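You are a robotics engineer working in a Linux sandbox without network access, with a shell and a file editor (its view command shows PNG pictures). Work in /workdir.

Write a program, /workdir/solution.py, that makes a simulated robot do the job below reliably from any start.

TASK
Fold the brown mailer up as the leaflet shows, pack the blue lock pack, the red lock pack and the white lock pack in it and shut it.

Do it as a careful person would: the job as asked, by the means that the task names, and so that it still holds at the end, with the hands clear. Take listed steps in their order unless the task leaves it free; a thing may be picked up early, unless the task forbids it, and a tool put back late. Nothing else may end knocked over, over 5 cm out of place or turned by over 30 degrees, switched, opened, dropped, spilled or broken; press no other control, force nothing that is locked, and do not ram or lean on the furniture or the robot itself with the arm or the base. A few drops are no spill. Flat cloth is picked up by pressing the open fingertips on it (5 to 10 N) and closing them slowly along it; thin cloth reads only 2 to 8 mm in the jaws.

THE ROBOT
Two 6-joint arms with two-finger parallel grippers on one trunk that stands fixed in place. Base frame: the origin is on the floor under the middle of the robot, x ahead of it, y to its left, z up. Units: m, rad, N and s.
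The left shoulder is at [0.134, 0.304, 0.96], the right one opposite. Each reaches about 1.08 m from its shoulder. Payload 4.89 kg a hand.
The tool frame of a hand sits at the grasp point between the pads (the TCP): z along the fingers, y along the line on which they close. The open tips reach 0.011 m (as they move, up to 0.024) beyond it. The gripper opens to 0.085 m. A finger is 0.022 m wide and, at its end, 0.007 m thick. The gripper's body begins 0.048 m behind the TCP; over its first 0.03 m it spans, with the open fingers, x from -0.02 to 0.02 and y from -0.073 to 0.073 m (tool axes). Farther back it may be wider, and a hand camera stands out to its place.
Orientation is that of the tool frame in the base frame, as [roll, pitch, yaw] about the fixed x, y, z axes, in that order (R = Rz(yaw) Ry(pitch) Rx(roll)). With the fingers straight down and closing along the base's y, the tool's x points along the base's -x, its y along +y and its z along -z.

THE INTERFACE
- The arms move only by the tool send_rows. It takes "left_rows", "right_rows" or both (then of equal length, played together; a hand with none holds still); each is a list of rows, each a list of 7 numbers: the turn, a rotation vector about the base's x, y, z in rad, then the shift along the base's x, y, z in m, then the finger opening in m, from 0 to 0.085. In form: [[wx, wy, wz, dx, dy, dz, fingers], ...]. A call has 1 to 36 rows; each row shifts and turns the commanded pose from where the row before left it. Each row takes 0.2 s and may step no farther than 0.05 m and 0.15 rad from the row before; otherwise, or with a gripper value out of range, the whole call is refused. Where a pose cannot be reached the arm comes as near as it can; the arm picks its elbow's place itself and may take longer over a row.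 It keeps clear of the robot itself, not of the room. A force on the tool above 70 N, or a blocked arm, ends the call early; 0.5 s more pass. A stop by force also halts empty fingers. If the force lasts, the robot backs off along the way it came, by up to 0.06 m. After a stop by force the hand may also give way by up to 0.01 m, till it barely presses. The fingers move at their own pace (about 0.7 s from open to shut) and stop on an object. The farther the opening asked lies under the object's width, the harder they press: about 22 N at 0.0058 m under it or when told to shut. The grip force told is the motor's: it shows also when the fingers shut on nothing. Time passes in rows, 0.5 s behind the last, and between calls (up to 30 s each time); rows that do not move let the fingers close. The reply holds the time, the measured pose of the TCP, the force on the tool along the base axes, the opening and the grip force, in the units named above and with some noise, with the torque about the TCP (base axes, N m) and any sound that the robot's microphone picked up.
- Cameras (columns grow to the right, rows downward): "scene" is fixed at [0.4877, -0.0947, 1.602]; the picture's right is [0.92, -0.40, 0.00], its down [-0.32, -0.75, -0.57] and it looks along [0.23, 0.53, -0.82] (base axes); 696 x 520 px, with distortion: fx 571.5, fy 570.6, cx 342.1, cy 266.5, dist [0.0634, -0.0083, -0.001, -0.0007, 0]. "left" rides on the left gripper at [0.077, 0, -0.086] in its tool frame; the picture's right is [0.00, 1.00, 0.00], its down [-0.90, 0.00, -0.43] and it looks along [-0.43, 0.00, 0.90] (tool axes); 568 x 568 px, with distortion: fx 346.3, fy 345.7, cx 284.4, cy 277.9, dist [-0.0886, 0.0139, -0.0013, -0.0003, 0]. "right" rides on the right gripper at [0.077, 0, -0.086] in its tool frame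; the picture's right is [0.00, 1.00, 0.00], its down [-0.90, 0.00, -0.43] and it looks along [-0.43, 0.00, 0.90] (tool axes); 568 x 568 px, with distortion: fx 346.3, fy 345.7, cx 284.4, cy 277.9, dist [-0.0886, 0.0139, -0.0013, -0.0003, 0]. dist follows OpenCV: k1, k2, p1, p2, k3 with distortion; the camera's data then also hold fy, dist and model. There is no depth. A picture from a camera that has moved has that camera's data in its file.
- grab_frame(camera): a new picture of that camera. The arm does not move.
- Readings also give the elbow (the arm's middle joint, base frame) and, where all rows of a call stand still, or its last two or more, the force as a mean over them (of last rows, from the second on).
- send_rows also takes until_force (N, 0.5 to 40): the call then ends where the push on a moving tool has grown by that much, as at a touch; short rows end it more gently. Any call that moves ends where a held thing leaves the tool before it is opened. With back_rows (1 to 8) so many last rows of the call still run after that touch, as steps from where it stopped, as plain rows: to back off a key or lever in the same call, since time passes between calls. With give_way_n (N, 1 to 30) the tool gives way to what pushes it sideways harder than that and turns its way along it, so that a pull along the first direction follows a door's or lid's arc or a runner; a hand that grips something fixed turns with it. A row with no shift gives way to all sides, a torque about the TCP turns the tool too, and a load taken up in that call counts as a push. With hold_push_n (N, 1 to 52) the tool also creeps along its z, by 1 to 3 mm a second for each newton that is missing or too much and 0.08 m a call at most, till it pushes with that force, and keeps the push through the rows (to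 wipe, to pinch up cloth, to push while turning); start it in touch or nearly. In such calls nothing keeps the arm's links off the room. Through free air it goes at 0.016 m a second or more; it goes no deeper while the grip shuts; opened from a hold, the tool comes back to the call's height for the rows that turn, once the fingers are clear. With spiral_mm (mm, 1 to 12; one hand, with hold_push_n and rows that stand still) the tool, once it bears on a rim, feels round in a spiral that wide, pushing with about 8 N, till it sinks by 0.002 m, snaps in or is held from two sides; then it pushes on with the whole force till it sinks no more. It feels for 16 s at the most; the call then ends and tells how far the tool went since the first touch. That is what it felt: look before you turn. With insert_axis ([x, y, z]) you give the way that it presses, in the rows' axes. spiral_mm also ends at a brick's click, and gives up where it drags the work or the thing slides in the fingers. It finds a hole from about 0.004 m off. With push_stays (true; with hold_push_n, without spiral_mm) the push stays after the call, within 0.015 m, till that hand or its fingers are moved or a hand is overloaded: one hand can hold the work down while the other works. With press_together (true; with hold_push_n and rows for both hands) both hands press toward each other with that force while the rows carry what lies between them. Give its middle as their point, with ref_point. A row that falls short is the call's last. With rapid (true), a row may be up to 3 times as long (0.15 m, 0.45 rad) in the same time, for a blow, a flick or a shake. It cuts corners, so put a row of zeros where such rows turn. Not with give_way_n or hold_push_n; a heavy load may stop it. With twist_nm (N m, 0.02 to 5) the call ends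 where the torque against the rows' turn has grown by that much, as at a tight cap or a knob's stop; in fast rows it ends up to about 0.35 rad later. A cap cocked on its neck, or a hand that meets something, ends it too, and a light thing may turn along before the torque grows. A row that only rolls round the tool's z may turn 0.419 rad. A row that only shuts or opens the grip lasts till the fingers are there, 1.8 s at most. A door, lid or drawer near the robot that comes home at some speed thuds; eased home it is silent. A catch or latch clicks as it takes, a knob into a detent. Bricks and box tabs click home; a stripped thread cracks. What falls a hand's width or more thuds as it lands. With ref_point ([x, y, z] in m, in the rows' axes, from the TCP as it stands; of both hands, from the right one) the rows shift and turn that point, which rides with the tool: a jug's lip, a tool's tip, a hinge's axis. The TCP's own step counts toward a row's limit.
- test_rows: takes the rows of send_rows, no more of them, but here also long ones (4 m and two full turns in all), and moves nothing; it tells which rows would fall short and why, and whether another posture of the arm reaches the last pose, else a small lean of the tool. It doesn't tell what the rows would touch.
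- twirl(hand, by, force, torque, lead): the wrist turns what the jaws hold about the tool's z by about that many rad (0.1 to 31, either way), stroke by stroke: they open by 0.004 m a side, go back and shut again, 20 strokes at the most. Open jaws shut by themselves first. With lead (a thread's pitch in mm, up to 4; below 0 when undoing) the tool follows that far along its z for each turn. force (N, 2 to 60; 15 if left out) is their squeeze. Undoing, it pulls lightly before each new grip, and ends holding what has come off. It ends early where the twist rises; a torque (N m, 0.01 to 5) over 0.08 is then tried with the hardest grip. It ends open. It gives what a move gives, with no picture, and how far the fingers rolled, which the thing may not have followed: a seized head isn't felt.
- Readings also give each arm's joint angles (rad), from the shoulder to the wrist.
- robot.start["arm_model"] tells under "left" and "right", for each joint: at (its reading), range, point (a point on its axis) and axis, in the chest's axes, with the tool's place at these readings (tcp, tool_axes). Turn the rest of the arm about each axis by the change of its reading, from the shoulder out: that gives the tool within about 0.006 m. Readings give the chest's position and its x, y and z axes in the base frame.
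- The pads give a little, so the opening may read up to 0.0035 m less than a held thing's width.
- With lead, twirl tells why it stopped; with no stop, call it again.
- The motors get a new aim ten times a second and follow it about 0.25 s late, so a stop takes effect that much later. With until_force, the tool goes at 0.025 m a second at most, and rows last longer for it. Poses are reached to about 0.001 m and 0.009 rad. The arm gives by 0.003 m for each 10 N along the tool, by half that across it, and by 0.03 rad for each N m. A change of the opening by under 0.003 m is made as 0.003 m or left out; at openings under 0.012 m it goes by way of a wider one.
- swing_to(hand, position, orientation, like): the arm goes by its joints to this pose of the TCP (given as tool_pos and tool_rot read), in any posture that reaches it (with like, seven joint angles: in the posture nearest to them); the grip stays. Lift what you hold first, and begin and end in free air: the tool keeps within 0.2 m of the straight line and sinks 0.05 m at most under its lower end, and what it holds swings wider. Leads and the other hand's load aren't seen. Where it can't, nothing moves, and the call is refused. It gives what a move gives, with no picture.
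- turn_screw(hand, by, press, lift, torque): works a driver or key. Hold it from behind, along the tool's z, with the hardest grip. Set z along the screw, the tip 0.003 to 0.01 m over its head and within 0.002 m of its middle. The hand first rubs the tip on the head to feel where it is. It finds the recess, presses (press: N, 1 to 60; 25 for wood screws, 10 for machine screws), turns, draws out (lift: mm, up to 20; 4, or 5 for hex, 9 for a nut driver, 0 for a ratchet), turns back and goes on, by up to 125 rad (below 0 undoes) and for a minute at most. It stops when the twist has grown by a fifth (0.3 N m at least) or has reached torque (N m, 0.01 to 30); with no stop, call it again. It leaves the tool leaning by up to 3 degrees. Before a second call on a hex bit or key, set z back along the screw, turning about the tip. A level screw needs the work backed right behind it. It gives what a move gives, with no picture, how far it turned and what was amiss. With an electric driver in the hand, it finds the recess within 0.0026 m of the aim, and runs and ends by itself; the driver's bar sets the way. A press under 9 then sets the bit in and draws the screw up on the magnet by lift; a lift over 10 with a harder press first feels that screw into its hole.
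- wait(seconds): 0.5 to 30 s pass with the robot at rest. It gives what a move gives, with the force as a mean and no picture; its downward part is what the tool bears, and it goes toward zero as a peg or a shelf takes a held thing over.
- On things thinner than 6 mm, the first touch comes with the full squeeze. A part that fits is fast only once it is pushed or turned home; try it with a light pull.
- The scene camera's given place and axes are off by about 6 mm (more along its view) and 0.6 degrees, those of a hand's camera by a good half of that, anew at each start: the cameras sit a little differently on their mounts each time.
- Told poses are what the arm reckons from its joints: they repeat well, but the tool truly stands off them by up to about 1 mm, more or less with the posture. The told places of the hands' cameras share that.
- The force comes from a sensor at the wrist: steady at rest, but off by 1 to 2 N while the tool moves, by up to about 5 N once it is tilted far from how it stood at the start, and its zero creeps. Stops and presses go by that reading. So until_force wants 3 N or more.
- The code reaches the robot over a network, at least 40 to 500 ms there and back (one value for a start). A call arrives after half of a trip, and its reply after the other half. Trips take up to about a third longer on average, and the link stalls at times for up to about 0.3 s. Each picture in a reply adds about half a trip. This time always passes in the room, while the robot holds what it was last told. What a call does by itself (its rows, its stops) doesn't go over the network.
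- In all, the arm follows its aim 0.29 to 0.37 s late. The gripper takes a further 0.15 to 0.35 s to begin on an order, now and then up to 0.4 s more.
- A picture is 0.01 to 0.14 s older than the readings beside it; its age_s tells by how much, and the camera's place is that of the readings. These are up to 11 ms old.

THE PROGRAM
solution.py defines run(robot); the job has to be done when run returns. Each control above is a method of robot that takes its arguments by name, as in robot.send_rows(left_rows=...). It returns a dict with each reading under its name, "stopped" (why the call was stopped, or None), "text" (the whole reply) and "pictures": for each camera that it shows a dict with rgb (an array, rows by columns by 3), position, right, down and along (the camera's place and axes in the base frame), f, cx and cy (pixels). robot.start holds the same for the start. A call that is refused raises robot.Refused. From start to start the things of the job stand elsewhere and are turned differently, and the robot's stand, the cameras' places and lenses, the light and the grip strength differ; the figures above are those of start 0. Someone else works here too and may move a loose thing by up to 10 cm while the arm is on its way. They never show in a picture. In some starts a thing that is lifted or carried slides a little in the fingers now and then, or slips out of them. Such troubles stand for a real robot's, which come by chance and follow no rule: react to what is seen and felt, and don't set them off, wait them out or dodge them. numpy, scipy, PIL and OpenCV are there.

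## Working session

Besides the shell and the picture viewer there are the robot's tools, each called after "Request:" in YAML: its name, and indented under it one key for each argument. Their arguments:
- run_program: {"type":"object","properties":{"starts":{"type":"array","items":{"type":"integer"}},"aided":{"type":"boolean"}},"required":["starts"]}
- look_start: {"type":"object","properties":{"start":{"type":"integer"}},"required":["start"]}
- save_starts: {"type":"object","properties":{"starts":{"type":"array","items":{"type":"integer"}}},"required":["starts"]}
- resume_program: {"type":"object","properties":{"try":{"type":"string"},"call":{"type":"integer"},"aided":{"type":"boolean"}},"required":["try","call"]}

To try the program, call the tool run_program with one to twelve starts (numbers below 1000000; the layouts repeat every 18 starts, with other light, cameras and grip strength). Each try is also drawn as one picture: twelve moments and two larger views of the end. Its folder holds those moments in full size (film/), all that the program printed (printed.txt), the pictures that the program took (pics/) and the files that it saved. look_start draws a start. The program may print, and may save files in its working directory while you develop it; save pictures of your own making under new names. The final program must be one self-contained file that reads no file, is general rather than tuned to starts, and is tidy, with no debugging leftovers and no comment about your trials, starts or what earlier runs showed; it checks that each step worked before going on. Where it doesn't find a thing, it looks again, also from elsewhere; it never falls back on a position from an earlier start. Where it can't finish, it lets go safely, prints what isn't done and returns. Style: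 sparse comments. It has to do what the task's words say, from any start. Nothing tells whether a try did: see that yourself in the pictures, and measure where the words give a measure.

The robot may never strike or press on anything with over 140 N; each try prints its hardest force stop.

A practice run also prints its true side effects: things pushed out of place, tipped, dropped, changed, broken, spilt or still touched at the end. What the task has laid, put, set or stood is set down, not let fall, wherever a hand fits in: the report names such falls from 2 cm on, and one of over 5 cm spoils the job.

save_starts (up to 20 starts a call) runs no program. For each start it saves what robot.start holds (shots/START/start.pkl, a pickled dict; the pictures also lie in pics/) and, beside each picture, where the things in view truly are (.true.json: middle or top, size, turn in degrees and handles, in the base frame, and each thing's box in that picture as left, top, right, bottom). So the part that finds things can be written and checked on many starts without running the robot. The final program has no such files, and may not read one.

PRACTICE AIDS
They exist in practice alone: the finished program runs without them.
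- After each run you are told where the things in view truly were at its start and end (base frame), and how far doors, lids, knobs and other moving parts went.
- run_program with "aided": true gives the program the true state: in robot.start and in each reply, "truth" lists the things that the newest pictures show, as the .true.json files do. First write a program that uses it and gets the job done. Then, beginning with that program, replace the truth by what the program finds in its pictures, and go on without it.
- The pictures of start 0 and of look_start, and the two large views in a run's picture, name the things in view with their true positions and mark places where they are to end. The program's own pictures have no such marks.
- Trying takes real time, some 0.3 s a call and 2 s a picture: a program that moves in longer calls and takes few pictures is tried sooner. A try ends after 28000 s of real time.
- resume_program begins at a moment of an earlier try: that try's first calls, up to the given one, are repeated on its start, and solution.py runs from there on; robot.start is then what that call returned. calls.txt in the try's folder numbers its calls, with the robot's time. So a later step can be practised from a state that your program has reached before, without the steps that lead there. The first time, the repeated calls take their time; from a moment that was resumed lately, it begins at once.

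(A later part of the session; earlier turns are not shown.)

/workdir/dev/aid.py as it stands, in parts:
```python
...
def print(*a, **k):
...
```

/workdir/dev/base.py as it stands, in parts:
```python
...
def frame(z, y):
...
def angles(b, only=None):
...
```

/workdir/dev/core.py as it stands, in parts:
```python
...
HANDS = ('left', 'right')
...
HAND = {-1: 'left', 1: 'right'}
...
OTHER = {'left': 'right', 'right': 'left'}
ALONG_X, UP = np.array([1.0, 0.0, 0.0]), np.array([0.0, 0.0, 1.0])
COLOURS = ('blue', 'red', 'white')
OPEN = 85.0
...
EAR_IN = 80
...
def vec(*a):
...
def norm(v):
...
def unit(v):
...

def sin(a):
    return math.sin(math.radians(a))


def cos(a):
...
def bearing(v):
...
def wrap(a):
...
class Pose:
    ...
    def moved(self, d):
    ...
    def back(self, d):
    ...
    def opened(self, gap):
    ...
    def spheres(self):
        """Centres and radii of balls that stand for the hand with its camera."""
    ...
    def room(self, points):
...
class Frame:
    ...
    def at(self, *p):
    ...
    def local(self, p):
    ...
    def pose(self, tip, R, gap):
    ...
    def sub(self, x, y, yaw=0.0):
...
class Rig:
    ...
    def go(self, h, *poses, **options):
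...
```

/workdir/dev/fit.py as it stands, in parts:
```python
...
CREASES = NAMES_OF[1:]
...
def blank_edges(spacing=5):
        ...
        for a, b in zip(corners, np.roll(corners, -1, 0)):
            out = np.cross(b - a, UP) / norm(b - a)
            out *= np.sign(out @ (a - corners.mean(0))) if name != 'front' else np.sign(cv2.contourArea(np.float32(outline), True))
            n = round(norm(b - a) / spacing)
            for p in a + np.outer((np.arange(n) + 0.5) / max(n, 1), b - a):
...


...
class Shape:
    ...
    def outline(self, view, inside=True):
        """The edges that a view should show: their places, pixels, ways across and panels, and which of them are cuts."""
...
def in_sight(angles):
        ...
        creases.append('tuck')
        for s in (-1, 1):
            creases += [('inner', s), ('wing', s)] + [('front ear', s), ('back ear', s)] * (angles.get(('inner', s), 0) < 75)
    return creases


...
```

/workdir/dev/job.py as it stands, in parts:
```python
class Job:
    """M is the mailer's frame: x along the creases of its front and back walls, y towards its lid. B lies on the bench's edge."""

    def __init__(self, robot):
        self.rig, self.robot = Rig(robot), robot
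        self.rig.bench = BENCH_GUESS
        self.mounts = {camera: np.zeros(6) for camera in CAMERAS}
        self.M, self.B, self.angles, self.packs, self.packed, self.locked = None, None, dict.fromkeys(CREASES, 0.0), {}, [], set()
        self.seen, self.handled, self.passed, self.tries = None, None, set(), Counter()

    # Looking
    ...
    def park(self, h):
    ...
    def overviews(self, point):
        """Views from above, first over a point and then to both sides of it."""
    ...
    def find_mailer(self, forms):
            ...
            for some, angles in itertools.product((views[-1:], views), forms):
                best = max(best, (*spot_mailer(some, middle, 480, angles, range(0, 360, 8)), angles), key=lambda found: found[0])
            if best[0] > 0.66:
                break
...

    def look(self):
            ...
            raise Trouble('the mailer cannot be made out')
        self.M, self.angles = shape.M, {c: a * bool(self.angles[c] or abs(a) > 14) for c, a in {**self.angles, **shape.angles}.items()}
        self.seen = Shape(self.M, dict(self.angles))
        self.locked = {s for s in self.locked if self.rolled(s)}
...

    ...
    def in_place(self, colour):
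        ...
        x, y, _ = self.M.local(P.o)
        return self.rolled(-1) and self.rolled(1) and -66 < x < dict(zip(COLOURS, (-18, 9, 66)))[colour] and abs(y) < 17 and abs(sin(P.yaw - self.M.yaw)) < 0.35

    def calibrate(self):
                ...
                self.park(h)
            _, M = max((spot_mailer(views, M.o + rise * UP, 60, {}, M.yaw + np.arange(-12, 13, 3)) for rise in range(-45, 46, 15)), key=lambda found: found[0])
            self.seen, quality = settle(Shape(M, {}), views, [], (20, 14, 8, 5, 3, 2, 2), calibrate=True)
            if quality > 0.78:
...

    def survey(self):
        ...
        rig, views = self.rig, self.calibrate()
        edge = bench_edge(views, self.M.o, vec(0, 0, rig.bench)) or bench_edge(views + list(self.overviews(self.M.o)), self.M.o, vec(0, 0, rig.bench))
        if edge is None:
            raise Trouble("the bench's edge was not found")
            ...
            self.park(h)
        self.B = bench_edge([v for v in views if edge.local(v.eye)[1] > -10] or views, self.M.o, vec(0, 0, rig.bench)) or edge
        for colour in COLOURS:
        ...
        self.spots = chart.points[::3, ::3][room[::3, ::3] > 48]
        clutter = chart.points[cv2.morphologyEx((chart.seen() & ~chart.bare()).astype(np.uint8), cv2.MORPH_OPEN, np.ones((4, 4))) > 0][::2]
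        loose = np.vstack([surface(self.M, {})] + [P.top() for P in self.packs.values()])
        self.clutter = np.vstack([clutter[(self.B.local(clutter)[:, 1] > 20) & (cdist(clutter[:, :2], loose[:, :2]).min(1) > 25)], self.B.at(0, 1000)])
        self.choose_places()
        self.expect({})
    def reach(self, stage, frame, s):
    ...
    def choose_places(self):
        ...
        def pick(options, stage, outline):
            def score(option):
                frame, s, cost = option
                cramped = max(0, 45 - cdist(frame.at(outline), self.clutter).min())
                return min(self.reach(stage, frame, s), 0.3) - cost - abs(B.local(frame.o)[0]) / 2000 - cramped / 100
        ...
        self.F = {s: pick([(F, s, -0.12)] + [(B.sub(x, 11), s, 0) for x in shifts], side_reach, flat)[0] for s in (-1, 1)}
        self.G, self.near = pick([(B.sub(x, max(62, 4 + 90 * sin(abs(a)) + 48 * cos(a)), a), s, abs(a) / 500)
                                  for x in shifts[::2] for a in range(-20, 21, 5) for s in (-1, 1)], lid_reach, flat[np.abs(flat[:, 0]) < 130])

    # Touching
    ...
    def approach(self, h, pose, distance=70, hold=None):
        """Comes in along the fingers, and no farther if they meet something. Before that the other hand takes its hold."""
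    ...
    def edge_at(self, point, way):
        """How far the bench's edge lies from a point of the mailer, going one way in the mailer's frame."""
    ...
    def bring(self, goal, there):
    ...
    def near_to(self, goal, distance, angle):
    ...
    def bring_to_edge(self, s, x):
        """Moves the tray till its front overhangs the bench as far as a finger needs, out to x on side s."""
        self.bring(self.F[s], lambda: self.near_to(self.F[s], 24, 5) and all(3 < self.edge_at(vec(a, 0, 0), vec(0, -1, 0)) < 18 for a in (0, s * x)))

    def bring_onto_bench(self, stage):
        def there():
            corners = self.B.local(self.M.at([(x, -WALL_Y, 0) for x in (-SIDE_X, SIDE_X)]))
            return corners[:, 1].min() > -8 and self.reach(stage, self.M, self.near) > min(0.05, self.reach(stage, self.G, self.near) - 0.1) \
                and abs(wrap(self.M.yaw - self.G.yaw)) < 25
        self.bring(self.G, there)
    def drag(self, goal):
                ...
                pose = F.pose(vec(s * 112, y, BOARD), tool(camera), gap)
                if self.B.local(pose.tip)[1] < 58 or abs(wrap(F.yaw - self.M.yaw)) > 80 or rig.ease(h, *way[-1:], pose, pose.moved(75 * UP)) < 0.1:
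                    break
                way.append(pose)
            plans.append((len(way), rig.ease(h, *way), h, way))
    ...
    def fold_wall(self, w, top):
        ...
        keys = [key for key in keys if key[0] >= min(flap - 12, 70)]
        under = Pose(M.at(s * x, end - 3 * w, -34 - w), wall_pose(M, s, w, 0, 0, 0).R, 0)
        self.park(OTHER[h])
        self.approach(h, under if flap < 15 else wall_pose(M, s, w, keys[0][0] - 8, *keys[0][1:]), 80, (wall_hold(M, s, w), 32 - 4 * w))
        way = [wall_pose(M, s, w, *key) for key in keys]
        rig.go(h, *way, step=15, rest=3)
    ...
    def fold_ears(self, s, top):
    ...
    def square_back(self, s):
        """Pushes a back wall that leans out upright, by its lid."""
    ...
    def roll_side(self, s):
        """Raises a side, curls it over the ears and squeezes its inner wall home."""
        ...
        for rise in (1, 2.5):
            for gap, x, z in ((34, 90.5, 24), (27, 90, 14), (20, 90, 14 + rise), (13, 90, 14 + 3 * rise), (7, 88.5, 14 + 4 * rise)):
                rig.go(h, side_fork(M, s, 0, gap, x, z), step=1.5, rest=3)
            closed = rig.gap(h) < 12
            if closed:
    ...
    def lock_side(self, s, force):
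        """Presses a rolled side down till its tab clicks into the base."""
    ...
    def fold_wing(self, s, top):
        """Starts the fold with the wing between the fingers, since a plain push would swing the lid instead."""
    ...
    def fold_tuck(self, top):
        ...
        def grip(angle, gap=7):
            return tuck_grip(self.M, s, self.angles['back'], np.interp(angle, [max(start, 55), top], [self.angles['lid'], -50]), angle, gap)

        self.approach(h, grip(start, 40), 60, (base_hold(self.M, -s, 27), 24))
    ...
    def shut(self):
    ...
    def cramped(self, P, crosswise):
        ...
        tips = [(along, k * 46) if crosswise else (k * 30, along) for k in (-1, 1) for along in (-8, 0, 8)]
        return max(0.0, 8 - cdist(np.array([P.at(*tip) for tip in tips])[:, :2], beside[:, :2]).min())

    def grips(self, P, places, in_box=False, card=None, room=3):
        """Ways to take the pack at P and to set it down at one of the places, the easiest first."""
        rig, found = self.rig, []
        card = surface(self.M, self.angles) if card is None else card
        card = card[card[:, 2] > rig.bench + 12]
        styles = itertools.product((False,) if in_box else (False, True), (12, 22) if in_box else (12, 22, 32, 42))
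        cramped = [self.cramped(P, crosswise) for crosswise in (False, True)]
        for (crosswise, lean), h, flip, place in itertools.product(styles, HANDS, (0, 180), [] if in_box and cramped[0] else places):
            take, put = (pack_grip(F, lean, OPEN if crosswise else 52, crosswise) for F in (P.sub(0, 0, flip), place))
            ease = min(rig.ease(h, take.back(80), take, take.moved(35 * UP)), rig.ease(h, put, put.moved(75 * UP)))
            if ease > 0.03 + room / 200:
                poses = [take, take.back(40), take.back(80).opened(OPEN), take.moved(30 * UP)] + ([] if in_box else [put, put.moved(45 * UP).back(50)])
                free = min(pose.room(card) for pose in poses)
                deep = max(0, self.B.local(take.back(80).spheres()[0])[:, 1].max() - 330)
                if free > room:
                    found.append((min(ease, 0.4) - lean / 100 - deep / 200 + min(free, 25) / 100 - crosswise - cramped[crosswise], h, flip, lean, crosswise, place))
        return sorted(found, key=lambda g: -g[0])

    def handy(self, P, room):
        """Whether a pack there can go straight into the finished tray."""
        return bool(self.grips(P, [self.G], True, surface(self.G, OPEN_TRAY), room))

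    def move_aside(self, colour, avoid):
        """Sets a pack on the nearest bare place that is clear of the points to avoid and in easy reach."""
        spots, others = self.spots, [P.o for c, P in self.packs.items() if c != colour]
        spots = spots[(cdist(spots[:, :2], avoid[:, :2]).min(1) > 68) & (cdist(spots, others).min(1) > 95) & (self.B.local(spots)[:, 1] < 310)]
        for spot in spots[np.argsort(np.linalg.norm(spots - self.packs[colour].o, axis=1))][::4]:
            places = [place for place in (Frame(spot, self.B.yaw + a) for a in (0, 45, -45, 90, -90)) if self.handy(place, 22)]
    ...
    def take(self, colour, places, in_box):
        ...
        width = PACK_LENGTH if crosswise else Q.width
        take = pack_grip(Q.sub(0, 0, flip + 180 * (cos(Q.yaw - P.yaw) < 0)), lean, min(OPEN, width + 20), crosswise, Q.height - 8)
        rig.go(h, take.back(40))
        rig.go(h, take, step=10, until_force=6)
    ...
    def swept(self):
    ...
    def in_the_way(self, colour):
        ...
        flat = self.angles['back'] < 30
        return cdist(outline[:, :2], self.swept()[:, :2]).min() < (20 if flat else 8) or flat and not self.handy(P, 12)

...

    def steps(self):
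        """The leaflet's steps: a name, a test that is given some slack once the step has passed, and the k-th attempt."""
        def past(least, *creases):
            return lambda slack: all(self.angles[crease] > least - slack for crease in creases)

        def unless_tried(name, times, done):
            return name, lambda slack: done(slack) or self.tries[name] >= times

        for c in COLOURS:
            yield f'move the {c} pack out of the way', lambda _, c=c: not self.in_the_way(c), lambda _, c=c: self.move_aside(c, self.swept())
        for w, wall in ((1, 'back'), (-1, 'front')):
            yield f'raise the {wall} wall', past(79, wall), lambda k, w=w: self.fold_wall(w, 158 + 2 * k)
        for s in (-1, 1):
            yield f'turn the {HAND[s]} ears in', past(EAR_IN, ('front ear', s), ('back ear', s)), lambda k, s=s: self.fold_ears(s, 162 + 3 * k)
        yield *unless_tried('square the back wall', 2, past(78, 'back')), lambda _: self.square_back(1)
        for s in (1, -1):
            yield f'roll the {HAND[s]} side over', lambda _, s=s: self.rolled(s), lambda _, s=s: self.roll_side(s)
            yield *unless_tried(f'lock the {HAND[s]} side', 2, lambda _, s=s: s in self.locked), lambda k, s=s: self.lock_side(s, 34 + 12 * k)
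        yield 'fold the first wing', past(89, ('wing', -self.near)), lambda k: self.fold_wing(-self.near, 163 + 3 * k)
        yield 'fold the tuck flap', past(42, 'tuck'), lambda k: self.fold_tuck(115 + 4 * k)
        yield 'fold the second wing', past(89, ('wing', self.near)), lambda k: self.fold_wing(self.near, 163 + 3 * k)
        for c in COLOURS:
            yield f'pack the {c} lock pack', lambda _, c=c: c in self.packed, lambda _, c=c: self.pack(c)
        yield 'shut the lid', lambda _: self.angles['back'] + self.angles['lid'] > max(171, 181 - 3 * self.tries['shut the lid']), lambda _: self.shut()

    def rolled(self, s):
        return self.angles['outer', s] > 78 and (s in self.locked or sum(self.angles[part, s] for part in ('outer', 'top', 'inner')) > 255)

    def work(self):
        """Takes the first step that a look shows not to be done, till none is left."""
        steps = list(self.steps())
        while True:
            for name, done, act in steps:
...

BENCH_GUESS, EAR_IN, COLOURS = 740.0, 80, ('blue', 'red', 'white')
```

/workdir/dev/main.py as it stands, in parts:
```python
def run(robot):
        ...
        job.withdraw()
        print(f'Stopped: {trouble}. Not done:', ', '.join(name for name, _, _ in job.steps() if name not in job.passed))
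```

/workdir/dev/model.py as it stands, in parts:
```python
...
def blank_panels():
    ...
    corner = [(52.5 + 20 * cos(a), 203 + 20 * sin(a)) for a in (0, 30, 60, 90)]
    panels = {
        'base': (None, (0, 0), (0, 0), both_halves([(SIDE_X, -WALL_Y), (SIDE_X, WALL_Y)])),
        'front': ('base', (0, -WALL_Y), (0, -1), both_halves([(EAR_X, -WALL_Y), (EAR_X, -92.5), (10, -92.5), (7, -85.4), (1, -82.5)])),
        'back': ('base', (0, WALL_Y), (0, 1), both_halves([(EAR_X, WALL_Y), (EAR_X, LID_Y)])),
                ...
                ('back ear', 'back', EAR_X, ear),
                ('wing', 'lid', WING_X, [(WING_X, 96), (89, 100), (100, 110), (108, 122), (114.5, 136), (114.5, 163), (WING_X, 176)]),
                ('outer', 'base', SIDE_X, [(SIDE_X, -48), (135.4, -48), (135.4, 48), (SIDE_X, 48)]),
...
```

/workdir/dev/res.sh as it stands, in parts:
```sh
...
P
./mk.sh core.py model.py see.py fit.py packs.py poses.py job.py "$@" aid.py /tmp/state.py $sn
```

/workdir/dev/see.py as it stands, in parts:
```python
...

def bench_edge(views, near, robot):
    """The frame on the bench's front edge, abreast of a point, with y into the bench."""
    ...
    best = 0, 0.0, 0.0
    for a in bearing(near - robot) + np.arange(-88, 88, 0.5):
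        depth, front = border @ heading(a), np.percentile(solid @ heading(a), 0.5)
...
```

```bash
cd /workdir/dev && python3 - <<'E'
from sub import sub
sub('model.py', """    panels = {
""", """    notch = [(10, -92.5), (7, -85.4), (1, -82.5)]
    panels = {
""")
sub('model.py', "both_halves([(EAR_X, -WALL_Y), (EAR_X, -92.5), (10, -92.5), (7, -85.4), (1, -82.5)])", "both_halves([(EAR_X, -WALL_Y), (EAR_X, -92.5)] + notch)")
sub('model.py', """    for s in (-1, 1):
        for name, parent""", """    wing = [(WING_X, 96), (89, 100), (100, 110), (108, 122), (114.5, 136), (114.5, 163), (WING_X, 176)]
    for s in (-1, 1):
        for name, parent""")
sub('model.py', "('wing', 'lid', WING_X, [(WING_X, 96), (89, 100), (100, 110), (108, 122), (114.5, 136), (114.5, 163), (WING_X, 176)]),", "('wing', 'lid', WING_X, wing),")
sub('fit.py', """            out = np.cross(b - a, UP) / norm(b - a)
            out *= np.sign(out @ (a - corners.mean(0))) if name != 'front' else np.sign(cv2.contourArea(np.float32(outline), True))
""", """            out = unit(np.cross(b - a, UP)) * np.sign(cv2.contourArea(np.float32(outline), True))
""")
J = 'job.py'
sub(J, "\n\nBENCH_GUESS, EAR_IN, COLOURS = 740.0, 80, ('blue', 'red', 'white')\n", "")
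sub(J, '''    """M is the mailer's frame: x along the creases of its front and back walls, y towards its lid. B lies on the bench's edge."""
''', '''    """M is the mailer's frame: x along its front and back walls, y towards its lid. B lies on the bench's edge.

    s tells the mailer's left side (-1) from its right (1), and w its front wall (-1) from its back wall (1).
    """
''')
sub(J, """        self.rig.bench = BENCH_GUESS
""", "")
sub(J, """        self.M, self.B, self.angles, self.packs, self.packed, self.locked = None, None, dict.fromkeys(CREASES, 0.0), {}, [], set()
        self.seen, self.handled, self.passed, self.tries = None, None, set(), Counter()
""", """        self.M, self.B, self.seen, self.angles, self.locked = None, None, None, dict.fromkeys(CREASES, 0.0), set()
        self.packs, self.packed, self.handled = {}, [], None
        self.S, self.F, self.G, self.lid_side, self.near = None, {}, None, 1, 1
        self.spots, self.clutter = None, None
        self.passed, self.tries = set(), Counter()
""")
sub(J, """                best = max(best, (*spot_mailer(some, middle, 480, angles, range(0, 360, 8)), angles), key=lambda found: found[0])
""", """                score, M = spot_mailer(some, middle, 480, angles, range(0, 360, 8))
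                if score > best[0]:
                    best = score, M, angles
""")
sub(J, """        self.M, self.angles = shape.M, {c: a * bool(self.angles[c] or abs(a) > 14) for c, a in {**self.angles, **shape.angles}.items()}
""", """        self.M = shape.M
        self.angles.update({crease: a for crease, a in shape.angles.items() if self.angles[crease] or abs(a) > 14})
""")
sub(J, """        return self.rolled(-1) and self.rolled(1) and -66 < x < dict(zip(COLOURS, (-18, 9, 66)))[colour] and abs(y) < 17 and abs(sin(P.yaw - self.M.yaw)) < 0.35
""", """        square = abs(y) < 17 and abs(sin(P.yaw - self.M.yaw)) < 0.35
        return self.rolled(-1) and self.rolled(1) and square and -66 < x < (-18, 9, 66)[COLOURS.index(colour)]
""")
sub(J, """            _, M = max((spot_mailer(views, M.o + rise * UP, 60, {}, M.yaw + np.arange(-12, 13, 3)) for rise in range(-45, 46, 15)), key=lambda found: found[0])
""", """            found = [spot_mailer(views, M.o + rise * UP, 60, {}, M.yaw + np.arange(-12, 13, 3)) for rise in range(-60, 61, 15)]
            _, M = max(found, key=lambda f: f[0])
""")
sub(J, """        edge = bench_edge(views, self.M.o, vec(0, 0, rig.bench)) or bench_edge(views + list(self.overviews(self.M.o)), self.M.o, vec(0, 0, rig.bench))
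""", """        edge = bench_edge(views, self.M.o) or bench_edge(views + list(self.overviews(self.M.o)), self.M.o)
""")
sub(J, "or views, self.M.o, vec(0, 0, rig.bench)) or edge", "or views, self.M.o) or edge")
sub('see.py', "def bench_edge(views, near, robot):", "def bench_edge(views, near):")
sub('see.py', "bearing(near - robot)", "bearing(near)")
sub(J, """        clutter = chart.points[cv2.morphologyEx((chart.seen() & ~chart.bare()).astype(np.uint8), cv2.MORPH_OPEN, np.ones((4, 4))) > 0][::2]
        loose = np.vstack([surface(self.M, {})] + [P.top() for P in self.packs.values()])
        self.clutter = np.vstack([clutter[(self.B.local(clutter)[:, 1] > 20) & (cdist(clutter[:, :2], loose[:, :2]).min(1) > 25)], self.B.at(0, 1000)])
""", """        taken = cv2.morphologyEx((chart.seen() & ~chart.bare()).astype(np.uint8), cv2.MORPH_OPEN, np.ones((4, 4)))
        points = chart.points[taken > 0][::2]
        loose = np.vstack([surface(self.M, {})] + [P.top() for P in self.packs.values()])
        self.clutter = points[(self.B.local(points)[:, 1] > 20) & (distance_to(loose, points) > 25)]
""")
sub('core.py', """def sin(a):""", """def distance_to(targets, points):
    \"\"\"How far each of the points lies from the nearest target, seen from above.\"\"\"
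    return cdist(np.asarray(points)[:, :2], np.asarray(targets)[:, :2]).min(1, initial=1000)


def sin(a):""")
sub(J, "cramped = max(0, 45 - cdist(frame.at(outline), self.clutter).min())", "cramped = max(0, 45 - distance_to(self.clutter, frame.at(outline)).min())")
sub(J, """        self.G, self.near = pick([(B.sub(x, max(62, 4 + 90 * sin(abs(a)) + 48 * cos(a)), a), s, abs(a) / 500)
                                  for x in shifts[::2] for a in range(-20, 21, 5) for s in (-1, 1)], lid_reach, flat[np.abs(flat[:, 0]) < 130])
""", """        options = [(B.sub(x, max(62, 4 + 90 * sin(abs(a)) + 48 * cos(a)), a), s, abs(a) / 500)
                   for x in shifts[::2] for a in range(-20, 21, 5) for s in (-1, 1)]
        self.G, self.near = pick(options, lid_reach, flat[np.abs(flat[:, 0]) < 130])
""")
sub(J, """        self.bring(self.F[s], lambda: self.near_to(self.F[s], 24, 5) and all(3 < self.edge_at(vec(a, 0, 0), vec(0, -1, 0)) < 18 for a in (0, s * x)))
""", """        def there():
            return self.near_to(self.F[s], 24, 5) and all(3 < self.edge_at(a * ALONG_X, vec(0, -1, 0)) < 18 for a in (0, s * x))
        self.bring(self.F[s], there)
""")
sub(J, """            return corners[:, 1].min() > -8 and self.reach(stage, self.M, self.near) > min(0.05, self.reach(stage, self.G, self.near) - 0.1) \\
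                and abs(wrap(self.M.yaw - self.G.yaw)) < 25
""", """            in_reach = self.reach(stage, self.M, self.near) > min(0.05, self.reach(stage, self.G, self.near) - 0.1)
            return corners[:, 1].min() > -8 and in_reach and abs(wrap(self.M.yaw - self.G.yaw)) < 25
""")
sub(J, """                if self.B.local(pose.tip)[1] < 58 or abs(wrap(F.yaw - self.M.yaw)) > 80 or rig.ease(h, *way[-1:], pose, pose.moved(75 * UP)) < 0.1:
                    break
""", """                in_reach = rig.ease(h, *way[-1:], *raised(pose, 75)) >= 0.1
                if self.B.local(pose.tip)[1] < 58 or abs(wrap(F.yaw - self.M.yaw)) > 80 or not in_reach:
                    break
""")
sub(J, """        self.approach(h, under if flap < 15 else wall_pose(M, s, w, keys[0][0] - 8, *keys[0][1:]), 80, (wall_hold(M, s, w), 32 - 4 * w))
""", """        ready = under if flap < 15 else wall_pose(M, s, w, keys[0][0] - 8, *keys[0][1:])
        self.park(OTHER[h])
        self.approach(h, ready, 80, (wall_hold(M, s, w), 32 - 4 * w))
""")
sub(J, """0, 0, 0).R, 0)
        self.park(OTHER[h])
""", """0, 0, 0).R, 0)
""")
sub(J, """            for gap, x, z in ((34, 90.5, 24), (27, 90, 14), (20, 90, 14 + rise), (13, 90, 14 + 3 * rise), (7, 88.5, 14 + 4 * rise)):
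                rig.go(h, side_fork(M, s, 0, gap, x, z), step=1.5, rest=3)
""", """            for key in ((34, 90.5, 24), (27, 90, 14), (20, 90, 14 + rise), (13, 90, 14 + 3 * rise), (7, 88.5, 14 + 4 * rise)):
                rig.go(h, side_fork(M, s, 0, *key), step=1.5, rest=3)
""")
sub(J, """            return tuck_grip(self.M, s, self.angles['back'], np.interp(angle, [max(start, 55), top], [self.angles['lid'], -50]), angle, gap)
""", """            lid = np.interp(angle, [max(start, 55), top], [self.angles['lid'], -50])
            return tuck_grip(self.M, s, self.angles['back'], lid, angle, gap)
""")
sub(J, """        return max(0.0, 8 - cdist(np.array([P.at(*tip) for tip in tips])[:, :2], beside[:, :2]).min())
""", """        return max(0.0, 8 - distance_to(beside, [P.at(*tip) for tip in tips]).min())
""")
s = open(J).read()
i, j = s.index("    def grips("), s.index("    def handy(")
s = s[:i] + '''    def grips(self, P, places, in_box=False, card=None, room=3):
        """Ways to take the pack at P and to set it down at one of the places, the easiest first."""
        rig, found = self.rig, []
        card = surface(self.M, self.angles) if card is None else card
        card = card[card[:, 2] > rig.bench + 12]
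        cramped = [self.cramped(P, crosswise) for crosswise in (False, True)]
        if in_box and cramped[0]:
            return []
        styles = ((False,), (12, 22)) if in_box else ((False, True), (12, 22, 32, 42))
        for crosswise, lean, h, flip, place in itertools.product(*styles, HANDS, (0, 180), places):
            take, put = (pack_grip(F, lean, OPEN if crosswise else 52, crosswise) for F in (P.sub(0, 0, flip), place))
            ease = min(rig.ease(h, take.back(80), *raised(take, 35)), rig.ease(h, *raised(put, 75)))
            if ease <= 0.03 + room / 200:
                continue
            poses = [take.back(80).opened(OPEN), take.back(40), *raised(take, 30)]
            poses += [] if in_box else [put, put.moved(45 * UP).back(50)]
            free = min(pose.room(card) for pose in poses)
            if free > room:
                deep = max(0, self.B.local(take.back(80).spheres()[0])[:, 1].max() - 330)
                merit = min(ease, 0.4) + (min(free, 25) - lean - deep / 2) / 100 - crosswise - cramped[crosswise]
                found.append((merit, h, flip, lean, crosswise, place))
        return sorted(found, key=lambda g: -g[0])

''' + s[j:]
i, j = s.index("    def steps("), s.index("    def rolled(")
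s = s[:i] + '''    def steps(self):
        """The leaflet's steps: a name, a test that is given some slack once the step has passed, and the k-th attempt."""
        def past(least, *creases):
            return lambda slack: all(self.angles[crease] > least - slack for crease in creases)

        def twice_at_most(name, done, act):
            return name, lambda slack: done(slack) or self.tries[name] >= 2, act

        def is_shut(_):
            return self.angles['back'] + self.angles['lid'] > max(171, 181 - 3 * self.tries['shut the lid'])

        for c in COLOURS:
            yield (f'move the {c} pack out of the way', lambda _, c=c: not self.in_the_way(c),
                   lambda _, c=c: self.move_aside(c, self.swept()))
        for w, wall in ((1, 'back'), (-1, 'front')):
            yield f'raise the {wall} wall', past(79, wall), lambda k, w=w: self.fold_wall(w, 158 + 2 * k)
        for s in (-1, 1):
            yield (f'turn the {HAND[s]} ears in', past(EAR_IN, ('front ear', s), ('back ear', s)),
                   lambda k, s=s: self.fold_ears(s, 162 + 3 * k))
        yield twice_at_most('square the back wall', past(78, 'back'), lambda _: self.square_back(1))
        for s in (1, -1):
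            yield f'roll the {HAND[s]} side over', lambda _, s=s: self.rolled(s), lambda _, s=s: self.roll_side(s)
            yield twice_at_most(f'lock the {HAND[s]} side', lambda _, s=s: s in self.locked,
                                lambda k, s=s: self.lock_side(s, 34 + 12 * k))
        yield 'fold the first wing', past(89, ('wing', -self.near)), lambda k: self.fold_wing(-self.near, 163 + 3 * k)
        yield 'fold the tuck flap', past(42, 'tuck'), lambda k: self.fold_tuck(115 + 4 * k)
        yield 'fold the second wing', past(89, ('wing', self.near)), lambda k: self.fold_wing(self.near, 163 + 3 * k)
        for c in COLOURS:
            yield f'pack the {c} lock pack', lambda _, c=c: c in self.packed, lambda _, c=c: self.pack(c)
        yield 'shut the lid', is_shut, lambda _: self.shut()

''' + s[j:]
open(J, 'w').write(s)
sub(J, """        spots = spots[(cdist(spots[:, :2], avoid[:, :2]).min(1) > 68) & (cdist(spots, others).min(1) > 95) & (self.B.local(spots)[:, 1] < 310)]
""", """        spots = spots[(distance_to(avoid, spots) > 68) & (distance_to(others, spots) > 95) & (self.B.local(spots)[:, 1] < 310)]
""")
sub(J, """        take = pack_grip(Q.sub(0, 0, flip + 180 * (cos(Q.yaw - P.yaw) < 0)), lean, min(OPEN, width + 20), crosswise, Q.height - 8)
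""", """        flip += 180 * (cos(Q.yaw - P.yaw) < 0)
        take = pack_grip(Q.sub(0, 0, flip), lean, min(OPEN, width + 20), crosswise, Q.height - 8)
""")
sub(J, "return cdist(outline[:, :2], self.swept()[:, :2]).min() <", "return distance_to(self.swept(), outline).min() <")
sub(J, """        return self.angles['outer', s] > 78 and (s in self.locked or sum(self.angles[part, s] for part in ('outer', 'top', 'inner')) > 255)
""", """        outer, top, inner = (self.angles[part, s] for part in ('outer', 'top', 'inner'))
        return outer > 78 and (s in self.locked or outer + top + inner > 255)
""")
sub('main.py', """        print(f'Stopped: {trouble}. Not done:', ', '.join(name for name, _, _ in job.steps() if name not in job.passed))
""", """        undone = [name for name, _, _ in job.steps() if name not in job.passed]
        print(f'Stopped: {trouble}. Not done:', ', '.join(undone))
""")
E
for f in core model see fit packs poses job main; do awk -v f=$f 'length>130{print f":"NR":"length": "$0}' $f.py; done
python3 - <<'E'
import numpy as np
def ld(d):
    g={}
    for f in 'core model see fit'.split(): exec(open(f'{d}/{f}.py').read(), g)
    return g
a,b=ld('bak7'),ld('.')
print([np.allclose(a[k],b[k]) for k in ('EDGE','EDGE_OUT','EDGE_PANEL','EDGE_CHILD','FACE')])
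E
cat v16.py; grep -n "fold_wall" -A32 job.py | sed -n 1,36p
```

```text
[True, True, True, True, True]
# offline smoke test of the planning code on a recorded survey
exec(open('/workdir/dev/recs.py').read())
r=rec(f'/workdir/runs/{sys.argv[1]}/rec003.pkl'); st=fancy(r['state'])
class R:
    start=start(0); Refused=Exception
job=Job(R()); job.rig.base=r['base']; job.mounts=st['mounts']; V=rec_views(r,job.mounts)
job.rig.bench=st['bench']; job.M=st['M']
job.calibrate=lambda: V[:8]; k=iter(V[8:]); job.view_from=lambda *a: next(k); job.park=lambda h: None
t=time.time(); job.survey(); print(time.time()-t, len(job.clutter), [np.round(job.B.local(F.o)[:2]) for F in (job.S,job.F[-1],job.F[1],job.G)])
for c in COLOURS: print(c, np.round(job.B.local(job.packs[c].o)[:2]), job.cramped(job.packs[c],False), job.cramped(job.packs[c],True), job.in_the_way(c))
for name,done,act in job.steps(): print(name,done(0),end='; ')
print(job.rig.clearance('left',job.rig.aim['left']))
328:    def fold_wall(self, w, top):
329-        rig, s = self.rig, self.lid_side
330-        h, name, end = HAND[s * w], *(('back', 223) if w > 0 else ('front', -92.5))
331-
332-        def inset(y):
333-            return self.edge_at(vec(0, y, 0), s * ALONG_X)
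334-
335-        self.bring(self.S, lambda: self.near_to(self.S, 25, 6) and all(27 < inset(y) < 45 - 3 * w for y in (0, end)))
336-        M, start = self.M, self.angles[name]
337-        x = min(69 - 3 * w, inset(end) + 26)
338-        if w > 0:
339-            keys = np.array([(0, 160, x), (30, 152, x), (70, 148, 50), (98, 135, 10), (101, 35, -10), (top, 35, -10)])
340-        else:
341-            keys = np.array([(5, 35, x), (55, 35, x), (105, 35, 59), (top, 35, 59)])
342-        keys = [a + (b - a) * t for a, b in zip(keys, keys[1:]) for t in np.arange(7) / 6]
343-        flap = start + min(0, self.angles['lid']) * (w > 0)
344-        keys = [key for key in keys if key[0] >= min(flap - 12, 70)]
345-        under = Pose(M.at(s * x, end - 3 * w, -34 - w), wall_pose(M, s, w, 0, 0, 0).R, 0)
346-        ready = under if flap < 15 else wall_pose(M, s, w, keys[0][0] - 8, *keys[0][1:])
347-        self.park(OTHER[h])
348-        self.approach(h, ready, 80, (wall_hold(M, s, w), 32 - 4 * w))
349-        way = [wall_pose(M, s, w, *key) for key in keys]
350-        rig.go(h, *way, step=15, rest=3)
351-        for _ in range(4):
352-            short = way[-1].tip - rig.measured(h, 0).tip
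353-            if norm(short) < 1 or norm(rig.aim[h].tip - way[-1].tip) > 15:
354-                break
355-            rig.go(h, rig.aim[h].moved(short * min(1.2, 6 / norm(short))), step=3, rest=3)
356-        rig.wait(12)
357-        rig.go(h, *[wall_pose(M, s, w, a, np.interp(a, [80, top], [28, 35]), keys[-1][2]) for a in arc(top, 75, 15)], step=10)
358-        ear = -33 if w > 0 else -15
359-        self.expect({name: 88, (name + ' ear', -1): ear, (name + ' ear', 1): ear, **({'lid': -22} if w > 0 else {})})
360-        rig.go(h, rig.aim[h].moved(M.R @ vec(s * 40, 120, 0)) if w > 0 else rig.aim[h].back(70))
--
687:            yield f'raise the {wall} wall', past(79, wall), lambda k, w=w: self.fold_wall(w, 158 + 2 * k)
688-        for s in (-1, 1):
```

```bash
cd /workdir/dev && export OMP_NUM_THREADS=1 OPENBLAS_NUM_THREADS=1; for r in 047_start55 050_start67 050_start73; do python3 v16.py $r | cut -c1-200; done; ls /workdir/dev/*leaf* /workdir/*leaf* 2>/dev/null; ls /workdir/runs | head -8
```

```text
8.262558221817017 6225 [array([30., 35.]), array([100.,  11.]), array([-10.,  11.]), array([40., 74.])]
blue [-250.  197.] 0.0 0.0 True
red [241.  82.] 0.0 0.0 True
white [311. 185.] 0.0 0.0 False
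move the blue pack out of the way False; move the red pack out of the way False; move the white pack out of the way True; raise the back wall False; raise the front wall False; turn the left ears in F
8.444967269897461 5270 [array([ 0., 35.]), array([80., 11.]), array([-40.,  11.]), array([20., 74.])]
blue [-288.  162.] 0.0 0.0 True
red [196.  64.] 0.0 0.0 True
white [246. 313.] 0.0 0.0 False
move the blue pack out of the way False; move the red pack out of the way False; move the white pack out of the way True; raise the back wall False; raise the front wall False; turn the left ears in F
7.952709674835205 6295 [array([30., 35.]), array([100.,  11.]), array([-10.,  11.]), array([40., 74.])]
blue [-250.  197.] 0.0 0.0 True
red [241.  81.] 0.0 0.0 True
white [314. 185.] 0.0 0.0 False
move the blue pack out of the way False; move the red pack out of the way False; move the white pack out of the way True; raise the back wall False; raise the front wall False; turn the left ears in F
/workdir/dev/leaf.png
002_start0
003_start0
004_start0
005_start0
006_start0
007_start0
008_start0
009_start0
```

View /workdir/dev/leaf.png

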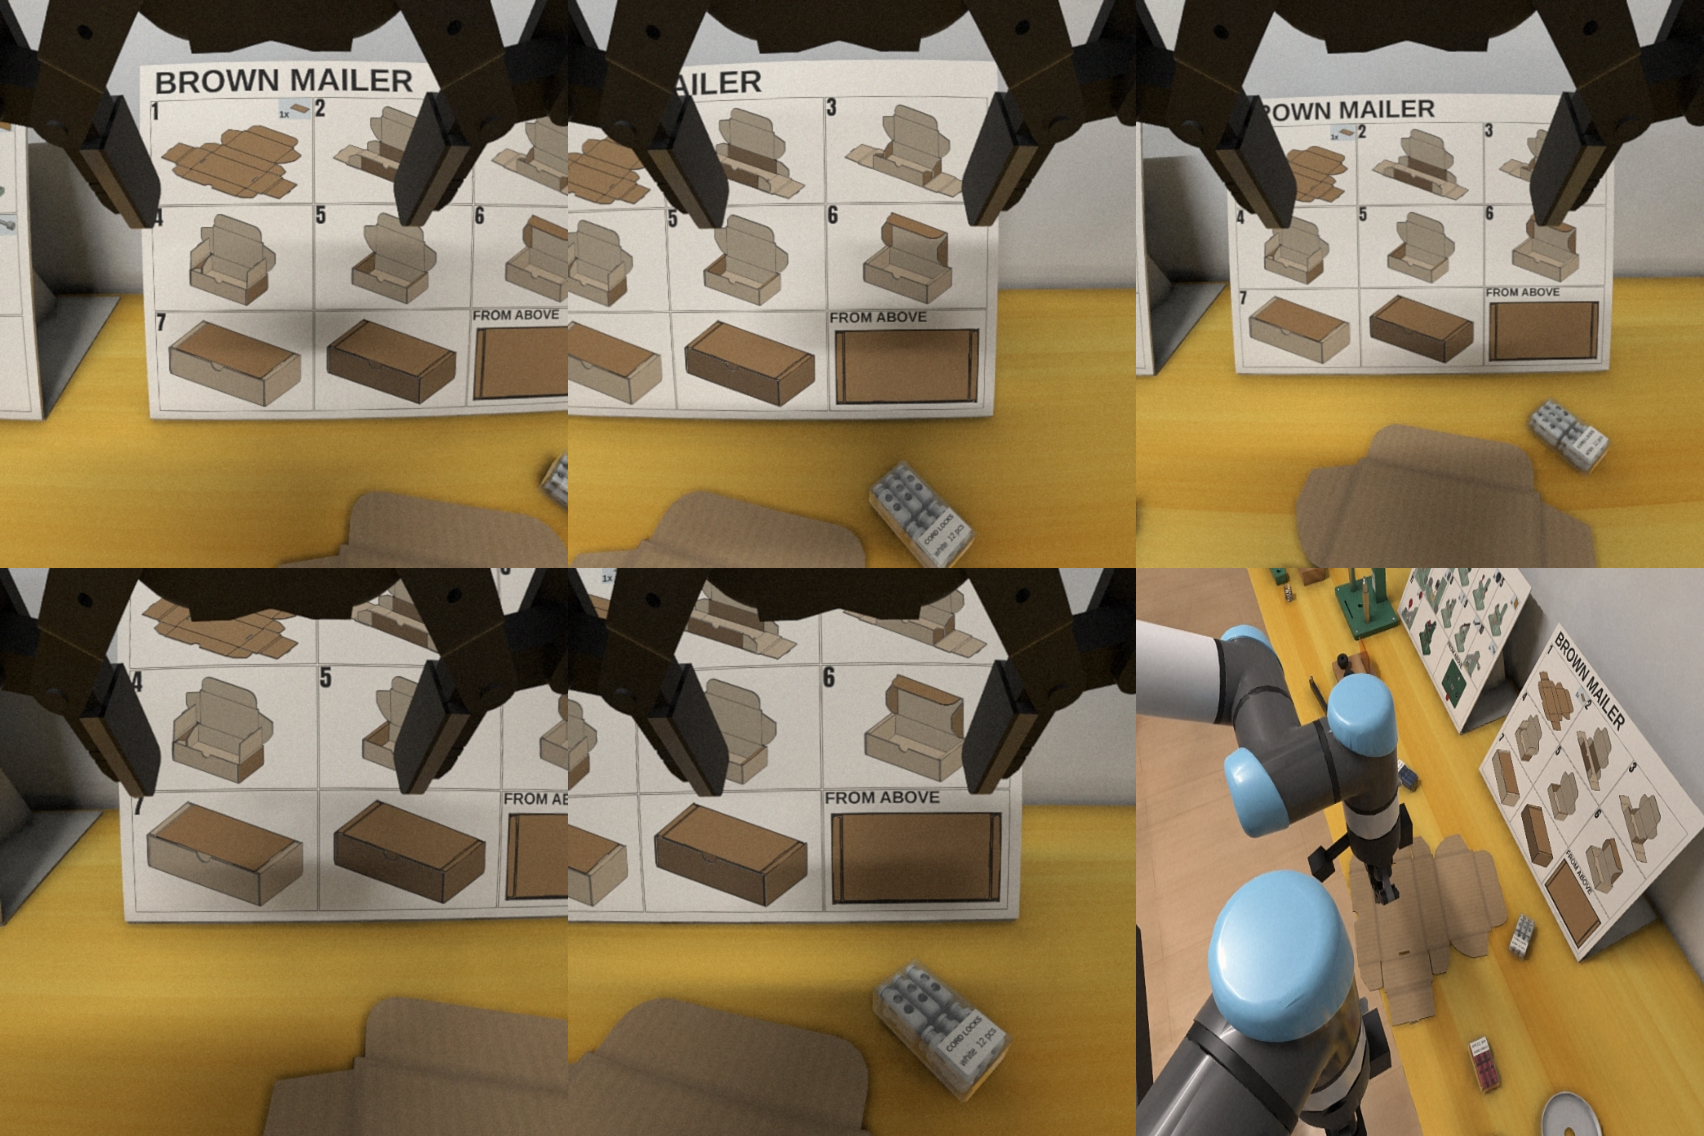

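```bash
cd /workdir/dev && ./mk.sh core.py model.py see.py fit.py packs.py poses.py job.py aid.py r_aided.py && echo built
```

```text
built
```

Request:
run_program:
  starts: [91,101,103,104,92,95,97,98,99,100,105,107]
  aided: true

```text
start 91: the program ran to its end; ended at 1336 s after 505 calls; force stops 0; side effects: none; picture: runs/051_start91/film.png
truly, at the start (base frame, m): brown mailer middle [0.859, -0.258, 0.741], turned 45.0 degrees; blue lock pack middle [1.023, -0.069, 0.751], turned 84.0 degrees; brown mailer inside top [0.856, -0.255, 0.743], turned 45.0 degrees; red lock pack middle [0.593, -0.337, 0.751], turned -80.0 degrees; white lock pack middle [0.616, -0.461, 0.751], turned -163.0 degrees; black rotor middle [0.447, -0.496, 0.749], turned -123.0 degrees; brown mailer tuck flap middle [0.717, -0.113, 0.741], turned to -0.0 degrees (shut 90.0, open 0.0); white baffle ring middle [0.358, -0.599, 0.746], turned -135.0 degrees; round metal liner middle [0.532, -0.595, 0.748], turned -135.0 degrees; brown mailer lid middle [0.762, -0.16, 0.741], turned to -0.0 degrees (shut 90.0, open 0.0); brown mailer left lid wing middle [0.695, -0.225, 0.741], turned to 0.0 degrees (shut 90.0, open 0.0); brown mailer right lid wing middle [0.828, -0.093, 0.741], turned to 0.0 degrees (shut 90.0, open 0.0); clear drum middle [0.45, -0.719, 0.78], turned -135.0 degrees; brown mailer back wall middle [0.81, -0.208, 0.741], turned to -0.0 degrees (shut 90.0, open 0.0); brown mailer left inner wall middle [0.742, -0.374, 0.741], turned to 0.0 degrees (shut 90.0, open 0.0); brown mailer left back ear middle [0.737, -0.283, 0.741], turned to 0.0 degrees (shut 90.0, open 0.0)
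truly, at the end (base frame, m): brown mailer middle [0.733, -0.186, 0.741], turned -120.0 degrees; brown mailer inside top [0.736, -0.188, 0.743], turned -120.0 degrees; brown mailer left wall top middle [0.775, -0.112, 0.788], turned to 94.6 degrees (shut 90.0, open 0.0); brown mailer right wall top middle [0.69, -0.26, 0.788], turned to 93.8 degrees (shut 90.0, open 0.0); brown mailer lid middle [0.733, -0.186, 0.786], turned to 91.5 degrees (shut 90.0, open 0.0); brown mailer left lid wing middle [0.77, -0.121, 0.77], turned to 95.8 degrees (shut 90.0, open 0.0); brown mailer left outer wall middle [0.776, -0.109, 0.765], turned to 89.4 degrees (shut 90.0, open 0.0); brown mailer left inner wall middle [0.773, -0.115, 0.765], turned to 84.5 degrees (shut 90.0, open 0.0); brown mailer right lid wing middle [0.696, -0.252, 0.77], turned to 95.0 degrees (shut 90.0, open 0.0); brown mailer right front ear middle [0.667, -0.246, 0.764], turned to 89.4 degrees (shut 90.0, open 0.0); brown mailer right inner wall middle [0.692, -0.257, 0.765], turned to 85.3 degrees (shut 90.0, open 0.0); brown mailer right outer wall middle [0.689, -0.263, 0.765], turned to 89.4 degrees (shut 90.0, open 0.0); brown mailer front wall middle [0.692, -0.163, 0.765], turned to 89.3 degrees (shut 90.0, open 0.0); brown mailer tuck flap middle [0.695, -0.164, 0.764], turned to 87.9 degrees (shut 90.0, open 0.0); brown mailer back wall middle [0.773, -0.209, 0.765], turned to 91.2 degrees (shut 90.0, open 0.0); pivot pin middle [1.104, 0.073, 0.77], turned 45.0 degrees
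truly, parts that move: brown mailer tuck flap turns from 90 (shut) to 0 (open) degrees: -0 at the start, -1.2 to 114.3 on the way, 87.9 at the end; brown mailer lid turns from 90 (shut) to 0 (open) degrees: -0 at the start, -44.9 to 91.5 on the way, 91.5 at the end; brown mailer left lid wing turns from 90 (shut) to 0 (open) degrees: 0 at the start, 0 to 163.6 on the way, 95.8 at the end; brown mailer right lid wing turns from 90 (shut) to 0 (open) degrees: 0 at the start, 0 to 160.5 on the way, 95 at the end; brown mailer back wall turns from 90 (shut) to 0 (open) degrees: -0 at the start, -0 to 156.9 on the way, 91.2 at the end; brown mailer left inner wall turns from 90 (shut) to 0 (open) degrees: 0 at the start, 0 to 109.3 on the way, 84.5 at the end; brown mailer left back ear turns from 90 (shut) to 0 (open) degrees: 0 at the start, -66.6 to 159 on the way, 89.3 at the end; brown mailer left wall top turns from 90 (shut) to 0 (open) degrees: -0 at the start, -0 to 99.5 on the way, 94.6 at the end
DONE

start 101: the program ran to its end; ended at 1158 s after 487 calls; force stops 0; side effects: none; picture: runs/051_start101/film.png
truly, at the start (base frame, m): brown mailer middle [0.747, -0.244, 0.741], turned -95.0 degrees; blue lock pack middle [0.935, -0.077, 0.751], turned 172.0 degrees; brown mailer inside top [0.751, -0.244, 0.743], turned -95.0 degrees; red lock pack middle [0.59, -0.411, 0.751], turned -164.0 degrees; white lock pack middle [0.657, -0.485, 0.751], turned 38.0 degrees; black rotor middle [0.447, -0.496, 0.749], turned -123.0 degrees; brown mailer right front ear middle [0.669, -0.342, 0.741], turned to -0.0 degrees (shut 90.0, open 0.0); round metal liner middle [0.532, -0.595, 0.748], turned -135.0 degrees; brown mailer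 right inner wall middle [0.732, -0.408, 0.741], turned to 0.0 degrees (shut 90.0, open 0.0); brown mailer right wall top middle [0.734, -0.382, 0.741], turned to 0.0 degrees (shut 90.0, open 0.0); brown mailer right outer wall middle [0.737, -0.355, 0.741], turned to -0.0 degrees (shut 90.0, open 0.0); brown mailer front wall middle [0.678, -0.237, 0.741], turned to 0.0 degrees (shut 90.0, open 0.0); white baffle ring middle [0.359, -0.599, 0.746], turned -135.0 degrees; brown mailer left front ear middle [0.689, -0.133, 0.741], turned to -0.0 degrees (shut 90.0, open 0.0); brown mailer left inner wall middle [0.763, -0.08, 0.741], turned to 0.0 degrees (shut 90.0, open 0.0); brown mailer left wall top middle [0.761, -0.106, 0.741], turned to -0.0 degrees (shut 90.0, open 0.0)
truly, at the end (base frame, m): brown mailer middle [0.703, -0.203, 0.741], turned -125.0 degrees; brown mailer inside top [0.706, -0.205, 0.743], turned -125.0 degrees; brown mailer left wall top middle [0.751, -0.133, 0.788], turned to 94.7 degrees (shut 90.0, open 0.0); brown mailer right wall top middle [0.654, -0.273, 0.788], turned to 93.9 degrees (shut 90.0, open 0.0); brown mailer lid middle [0.703, -0.203, 0.786], turned to 91.5 degrees (shut 90.0, open 0.0); brown mailer left lid wing middle [0.746, -0.142, 0.77], turned to 97.7 degrees (shut 90.0, open 0.0); brown mailer right lid wing middle [0.661, -0.265, 0.77], turned to 98.7 degrees (shut 90.0, open 0.0); brown mailer left outer wall middle [0.753, -0.13, 0.765], turned to 89.4 degrees (shut 90.0, open 0.0); brown mailer left inner wall middle [0.749, -0.136, 0.765], turned to 84.4 degrees (shut 90.0, open 0.0); brown mailer right front ear middle [0.632, -0.257, 0.764], turned to 89.3 degrees (shut 90.0, open 0.0); brown mailer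 right inner wall middle [0.656, -0.27, 0.765], turned to 85.3 degrees (shut 90.0, open 0.0); brown mailer right outer wall middle [0.652, -0.276, 0.765], turned to 89.4 degrees (shut 90.0, open 0.0); brown mailer front wall middle [0.664, -0.176, 0.765], turned to 89.3 degrees (shut 90.0, open 0.0); brown mailer tuck flap middle [0.667, -0.178, 0.764], turned to 87.9 degrees (shut 90.0, open 0.0); brown mailer back wall middle [0.74, -0.229, 0.765], turned to 91.2 degrees (shut 90.0, open 0.0); black rotor middle [0.447, -0.496, 0.749], turned -123.0 degrees
truly, parts that move: brown mailer right front ear turns from 90 (shut) to 0 (open) degrees: -0 at the start, -61.8 to 161.2 on the way, 89.3 at the end; brown mailer right inner wall turns from 90 (shut) to 0 (open) degrees: 0 at the start, 0 to 109 on the way, 85.3 at the end; brown mailer right wall top turns from 90 (shut) to 0 (open) degrees: 0 at the start, 0 to 94 on the way, 93.9 at the end; brown mailer right outer wall turns from 90 (shut) to 0 (open) degrees: -0 at the start, -0 to 92.5 on the way, 89.4 at the end; brown mailer front wall turns from 90 (shut) to 0 (open) degrees: 0 at the start, 0 to 155.8 on the way, 89.3 at the end; brown mailer left front ear turns from 90 (shut) to 0 (open) degrees: -0 at the start, -61.8 to 156.1 on the way, 89.4 at the end; brown mailer left inner wall turns from 90 (shut) to 0 (open) degrees: 0 at the start, 0 to 109.5 on the way, 84.4 at the end; brown mailer left wall top turns from 90 (shut) to 0 (open) degrees: -0 at the start, -0 to 99.6 on the way, 94.7 at the end
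DONE

start 103: the program ran to its end; ended at 144 s after 50 calls; force stops 0; side effects: none; picture: runs/051_start103/film.png
truly, at the start (base frame, m): brown mailer middle [0.84, -0.271, 0.741], turned 22.0 degrees; blue lock pack middle [1.009, -0.033, 0.751], turned 115.0 degrees; brown mailer inside top [0.838, -0.268, 0.743], turned 22.0 degrees; red lock pack middle [0.596, -0.307, 0.751], turned 130.0 degrees; white lock pack middle [0.737, -0.522, 0.751], turned -144.0 degrees; brown mailer tuck flap middle [0.764, -0.083, 0.741], turned to -0.0 degrees (shut 90.0, open 0.0); brown mailer left lid wing middle [0.701, -0.177, 0.741], turned to 0.0 degrees (shut 90.0, open 0.0); brown mailer lid middle [0.788, -0.143, 0.741], turned to -0.0 degrees (shut 90.0, open 0.0); black rotor middle [0.518, -0.426, 0.749], turned -123.0 degrees; white baffle ring middle [0.429, -0.528, 0.746], turned -135.0 degrees; brown mailer right lid wing middle [0.875, -0.108, 0.741], turned to 0.0 degrees (shut 90.0, open 0.0); brown mailer left back ear middle [0.717, -0.247, 0.741], turned to 0.0 degrees (shut 90.0, open 0.0); brown mailer back wall middle [0.813, -0.206, 0.741], turned to -0.0 degrees (shut 90.0, open 0.0); round metal liner middle [0.602, -0.525, 0.748], turned -135.0 degrees; clear drum middle [0.521, -0.649, 0.78], turned -135.0 degrees; brown mailer right back ear middle [0.911, -0.169, 0.741], turned to 0.0 degrees (shut 90.0, open 0.0)
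truly, at the end (base frame, m): brown mailer middle [0.84, -0.271, 0.741], turned 22.0 degrees; blue lock pack middle [1.044, 0.048, 0.751], turned 116.0 degrees; brown mailer inside top [0.838, -0.268, 0.743], turned 22.0 degrees; red lock pack middle [0.596, -0.307, 0.751], turned 130.0 degrees; white lock pack middle [0.737, -0.522, 0.751], turned -144.0 degrees; brown mailer left back ear middle [0.717, -0.247, 0.741], turned to 0.0 degrees (shut 90.0, open 0.0); brown mailer right lid wing middle [0.875, -0.108, 0.741], turned to 0.0 degrees (shut 90.0, open 0.0); brown mailer tuck flap middle [0.764, -0.083, 0.741], turned to -0.0 degrees (shut 90.0, open 0.0); brown mailer lid middle [0.788, -0.143, 0.741], turned to -0.0 degrees (shut 90.0, open 0.0); brown mailer left lid wing middle [0.701, -0.177, 0.741], turned to 0.0 degrees (shut 90.0, open 0.0); brown mailer left wall top middle [0.711, -0.323, 0.741], turned to 0.0 degrees (shut 90.0, open 0.0); brown mailer left outer wall middle [0.736, -0.313, 0.741], turned to -0.0 degrees (shut 90.0, open 0.0); brown mailer left inner wall middle [0.687, -0.333, 0.741], turned to 0.0 degrees (shut 90.0, open 0.0); brown mailer back wall middle [0.813, -0.206, 0.741], turned to -0.0 degrees (shut 90.0, open 0.0); brown mailer right back ear middle [0.911, -0.169, 0.741], turned to 0.0 degrees (shut 90.0, open 0.0); brown mailer left front ear middle [0.768, -0.374, 0.741], turned to -0.0 degrees (shut 90.0, open 0.0)
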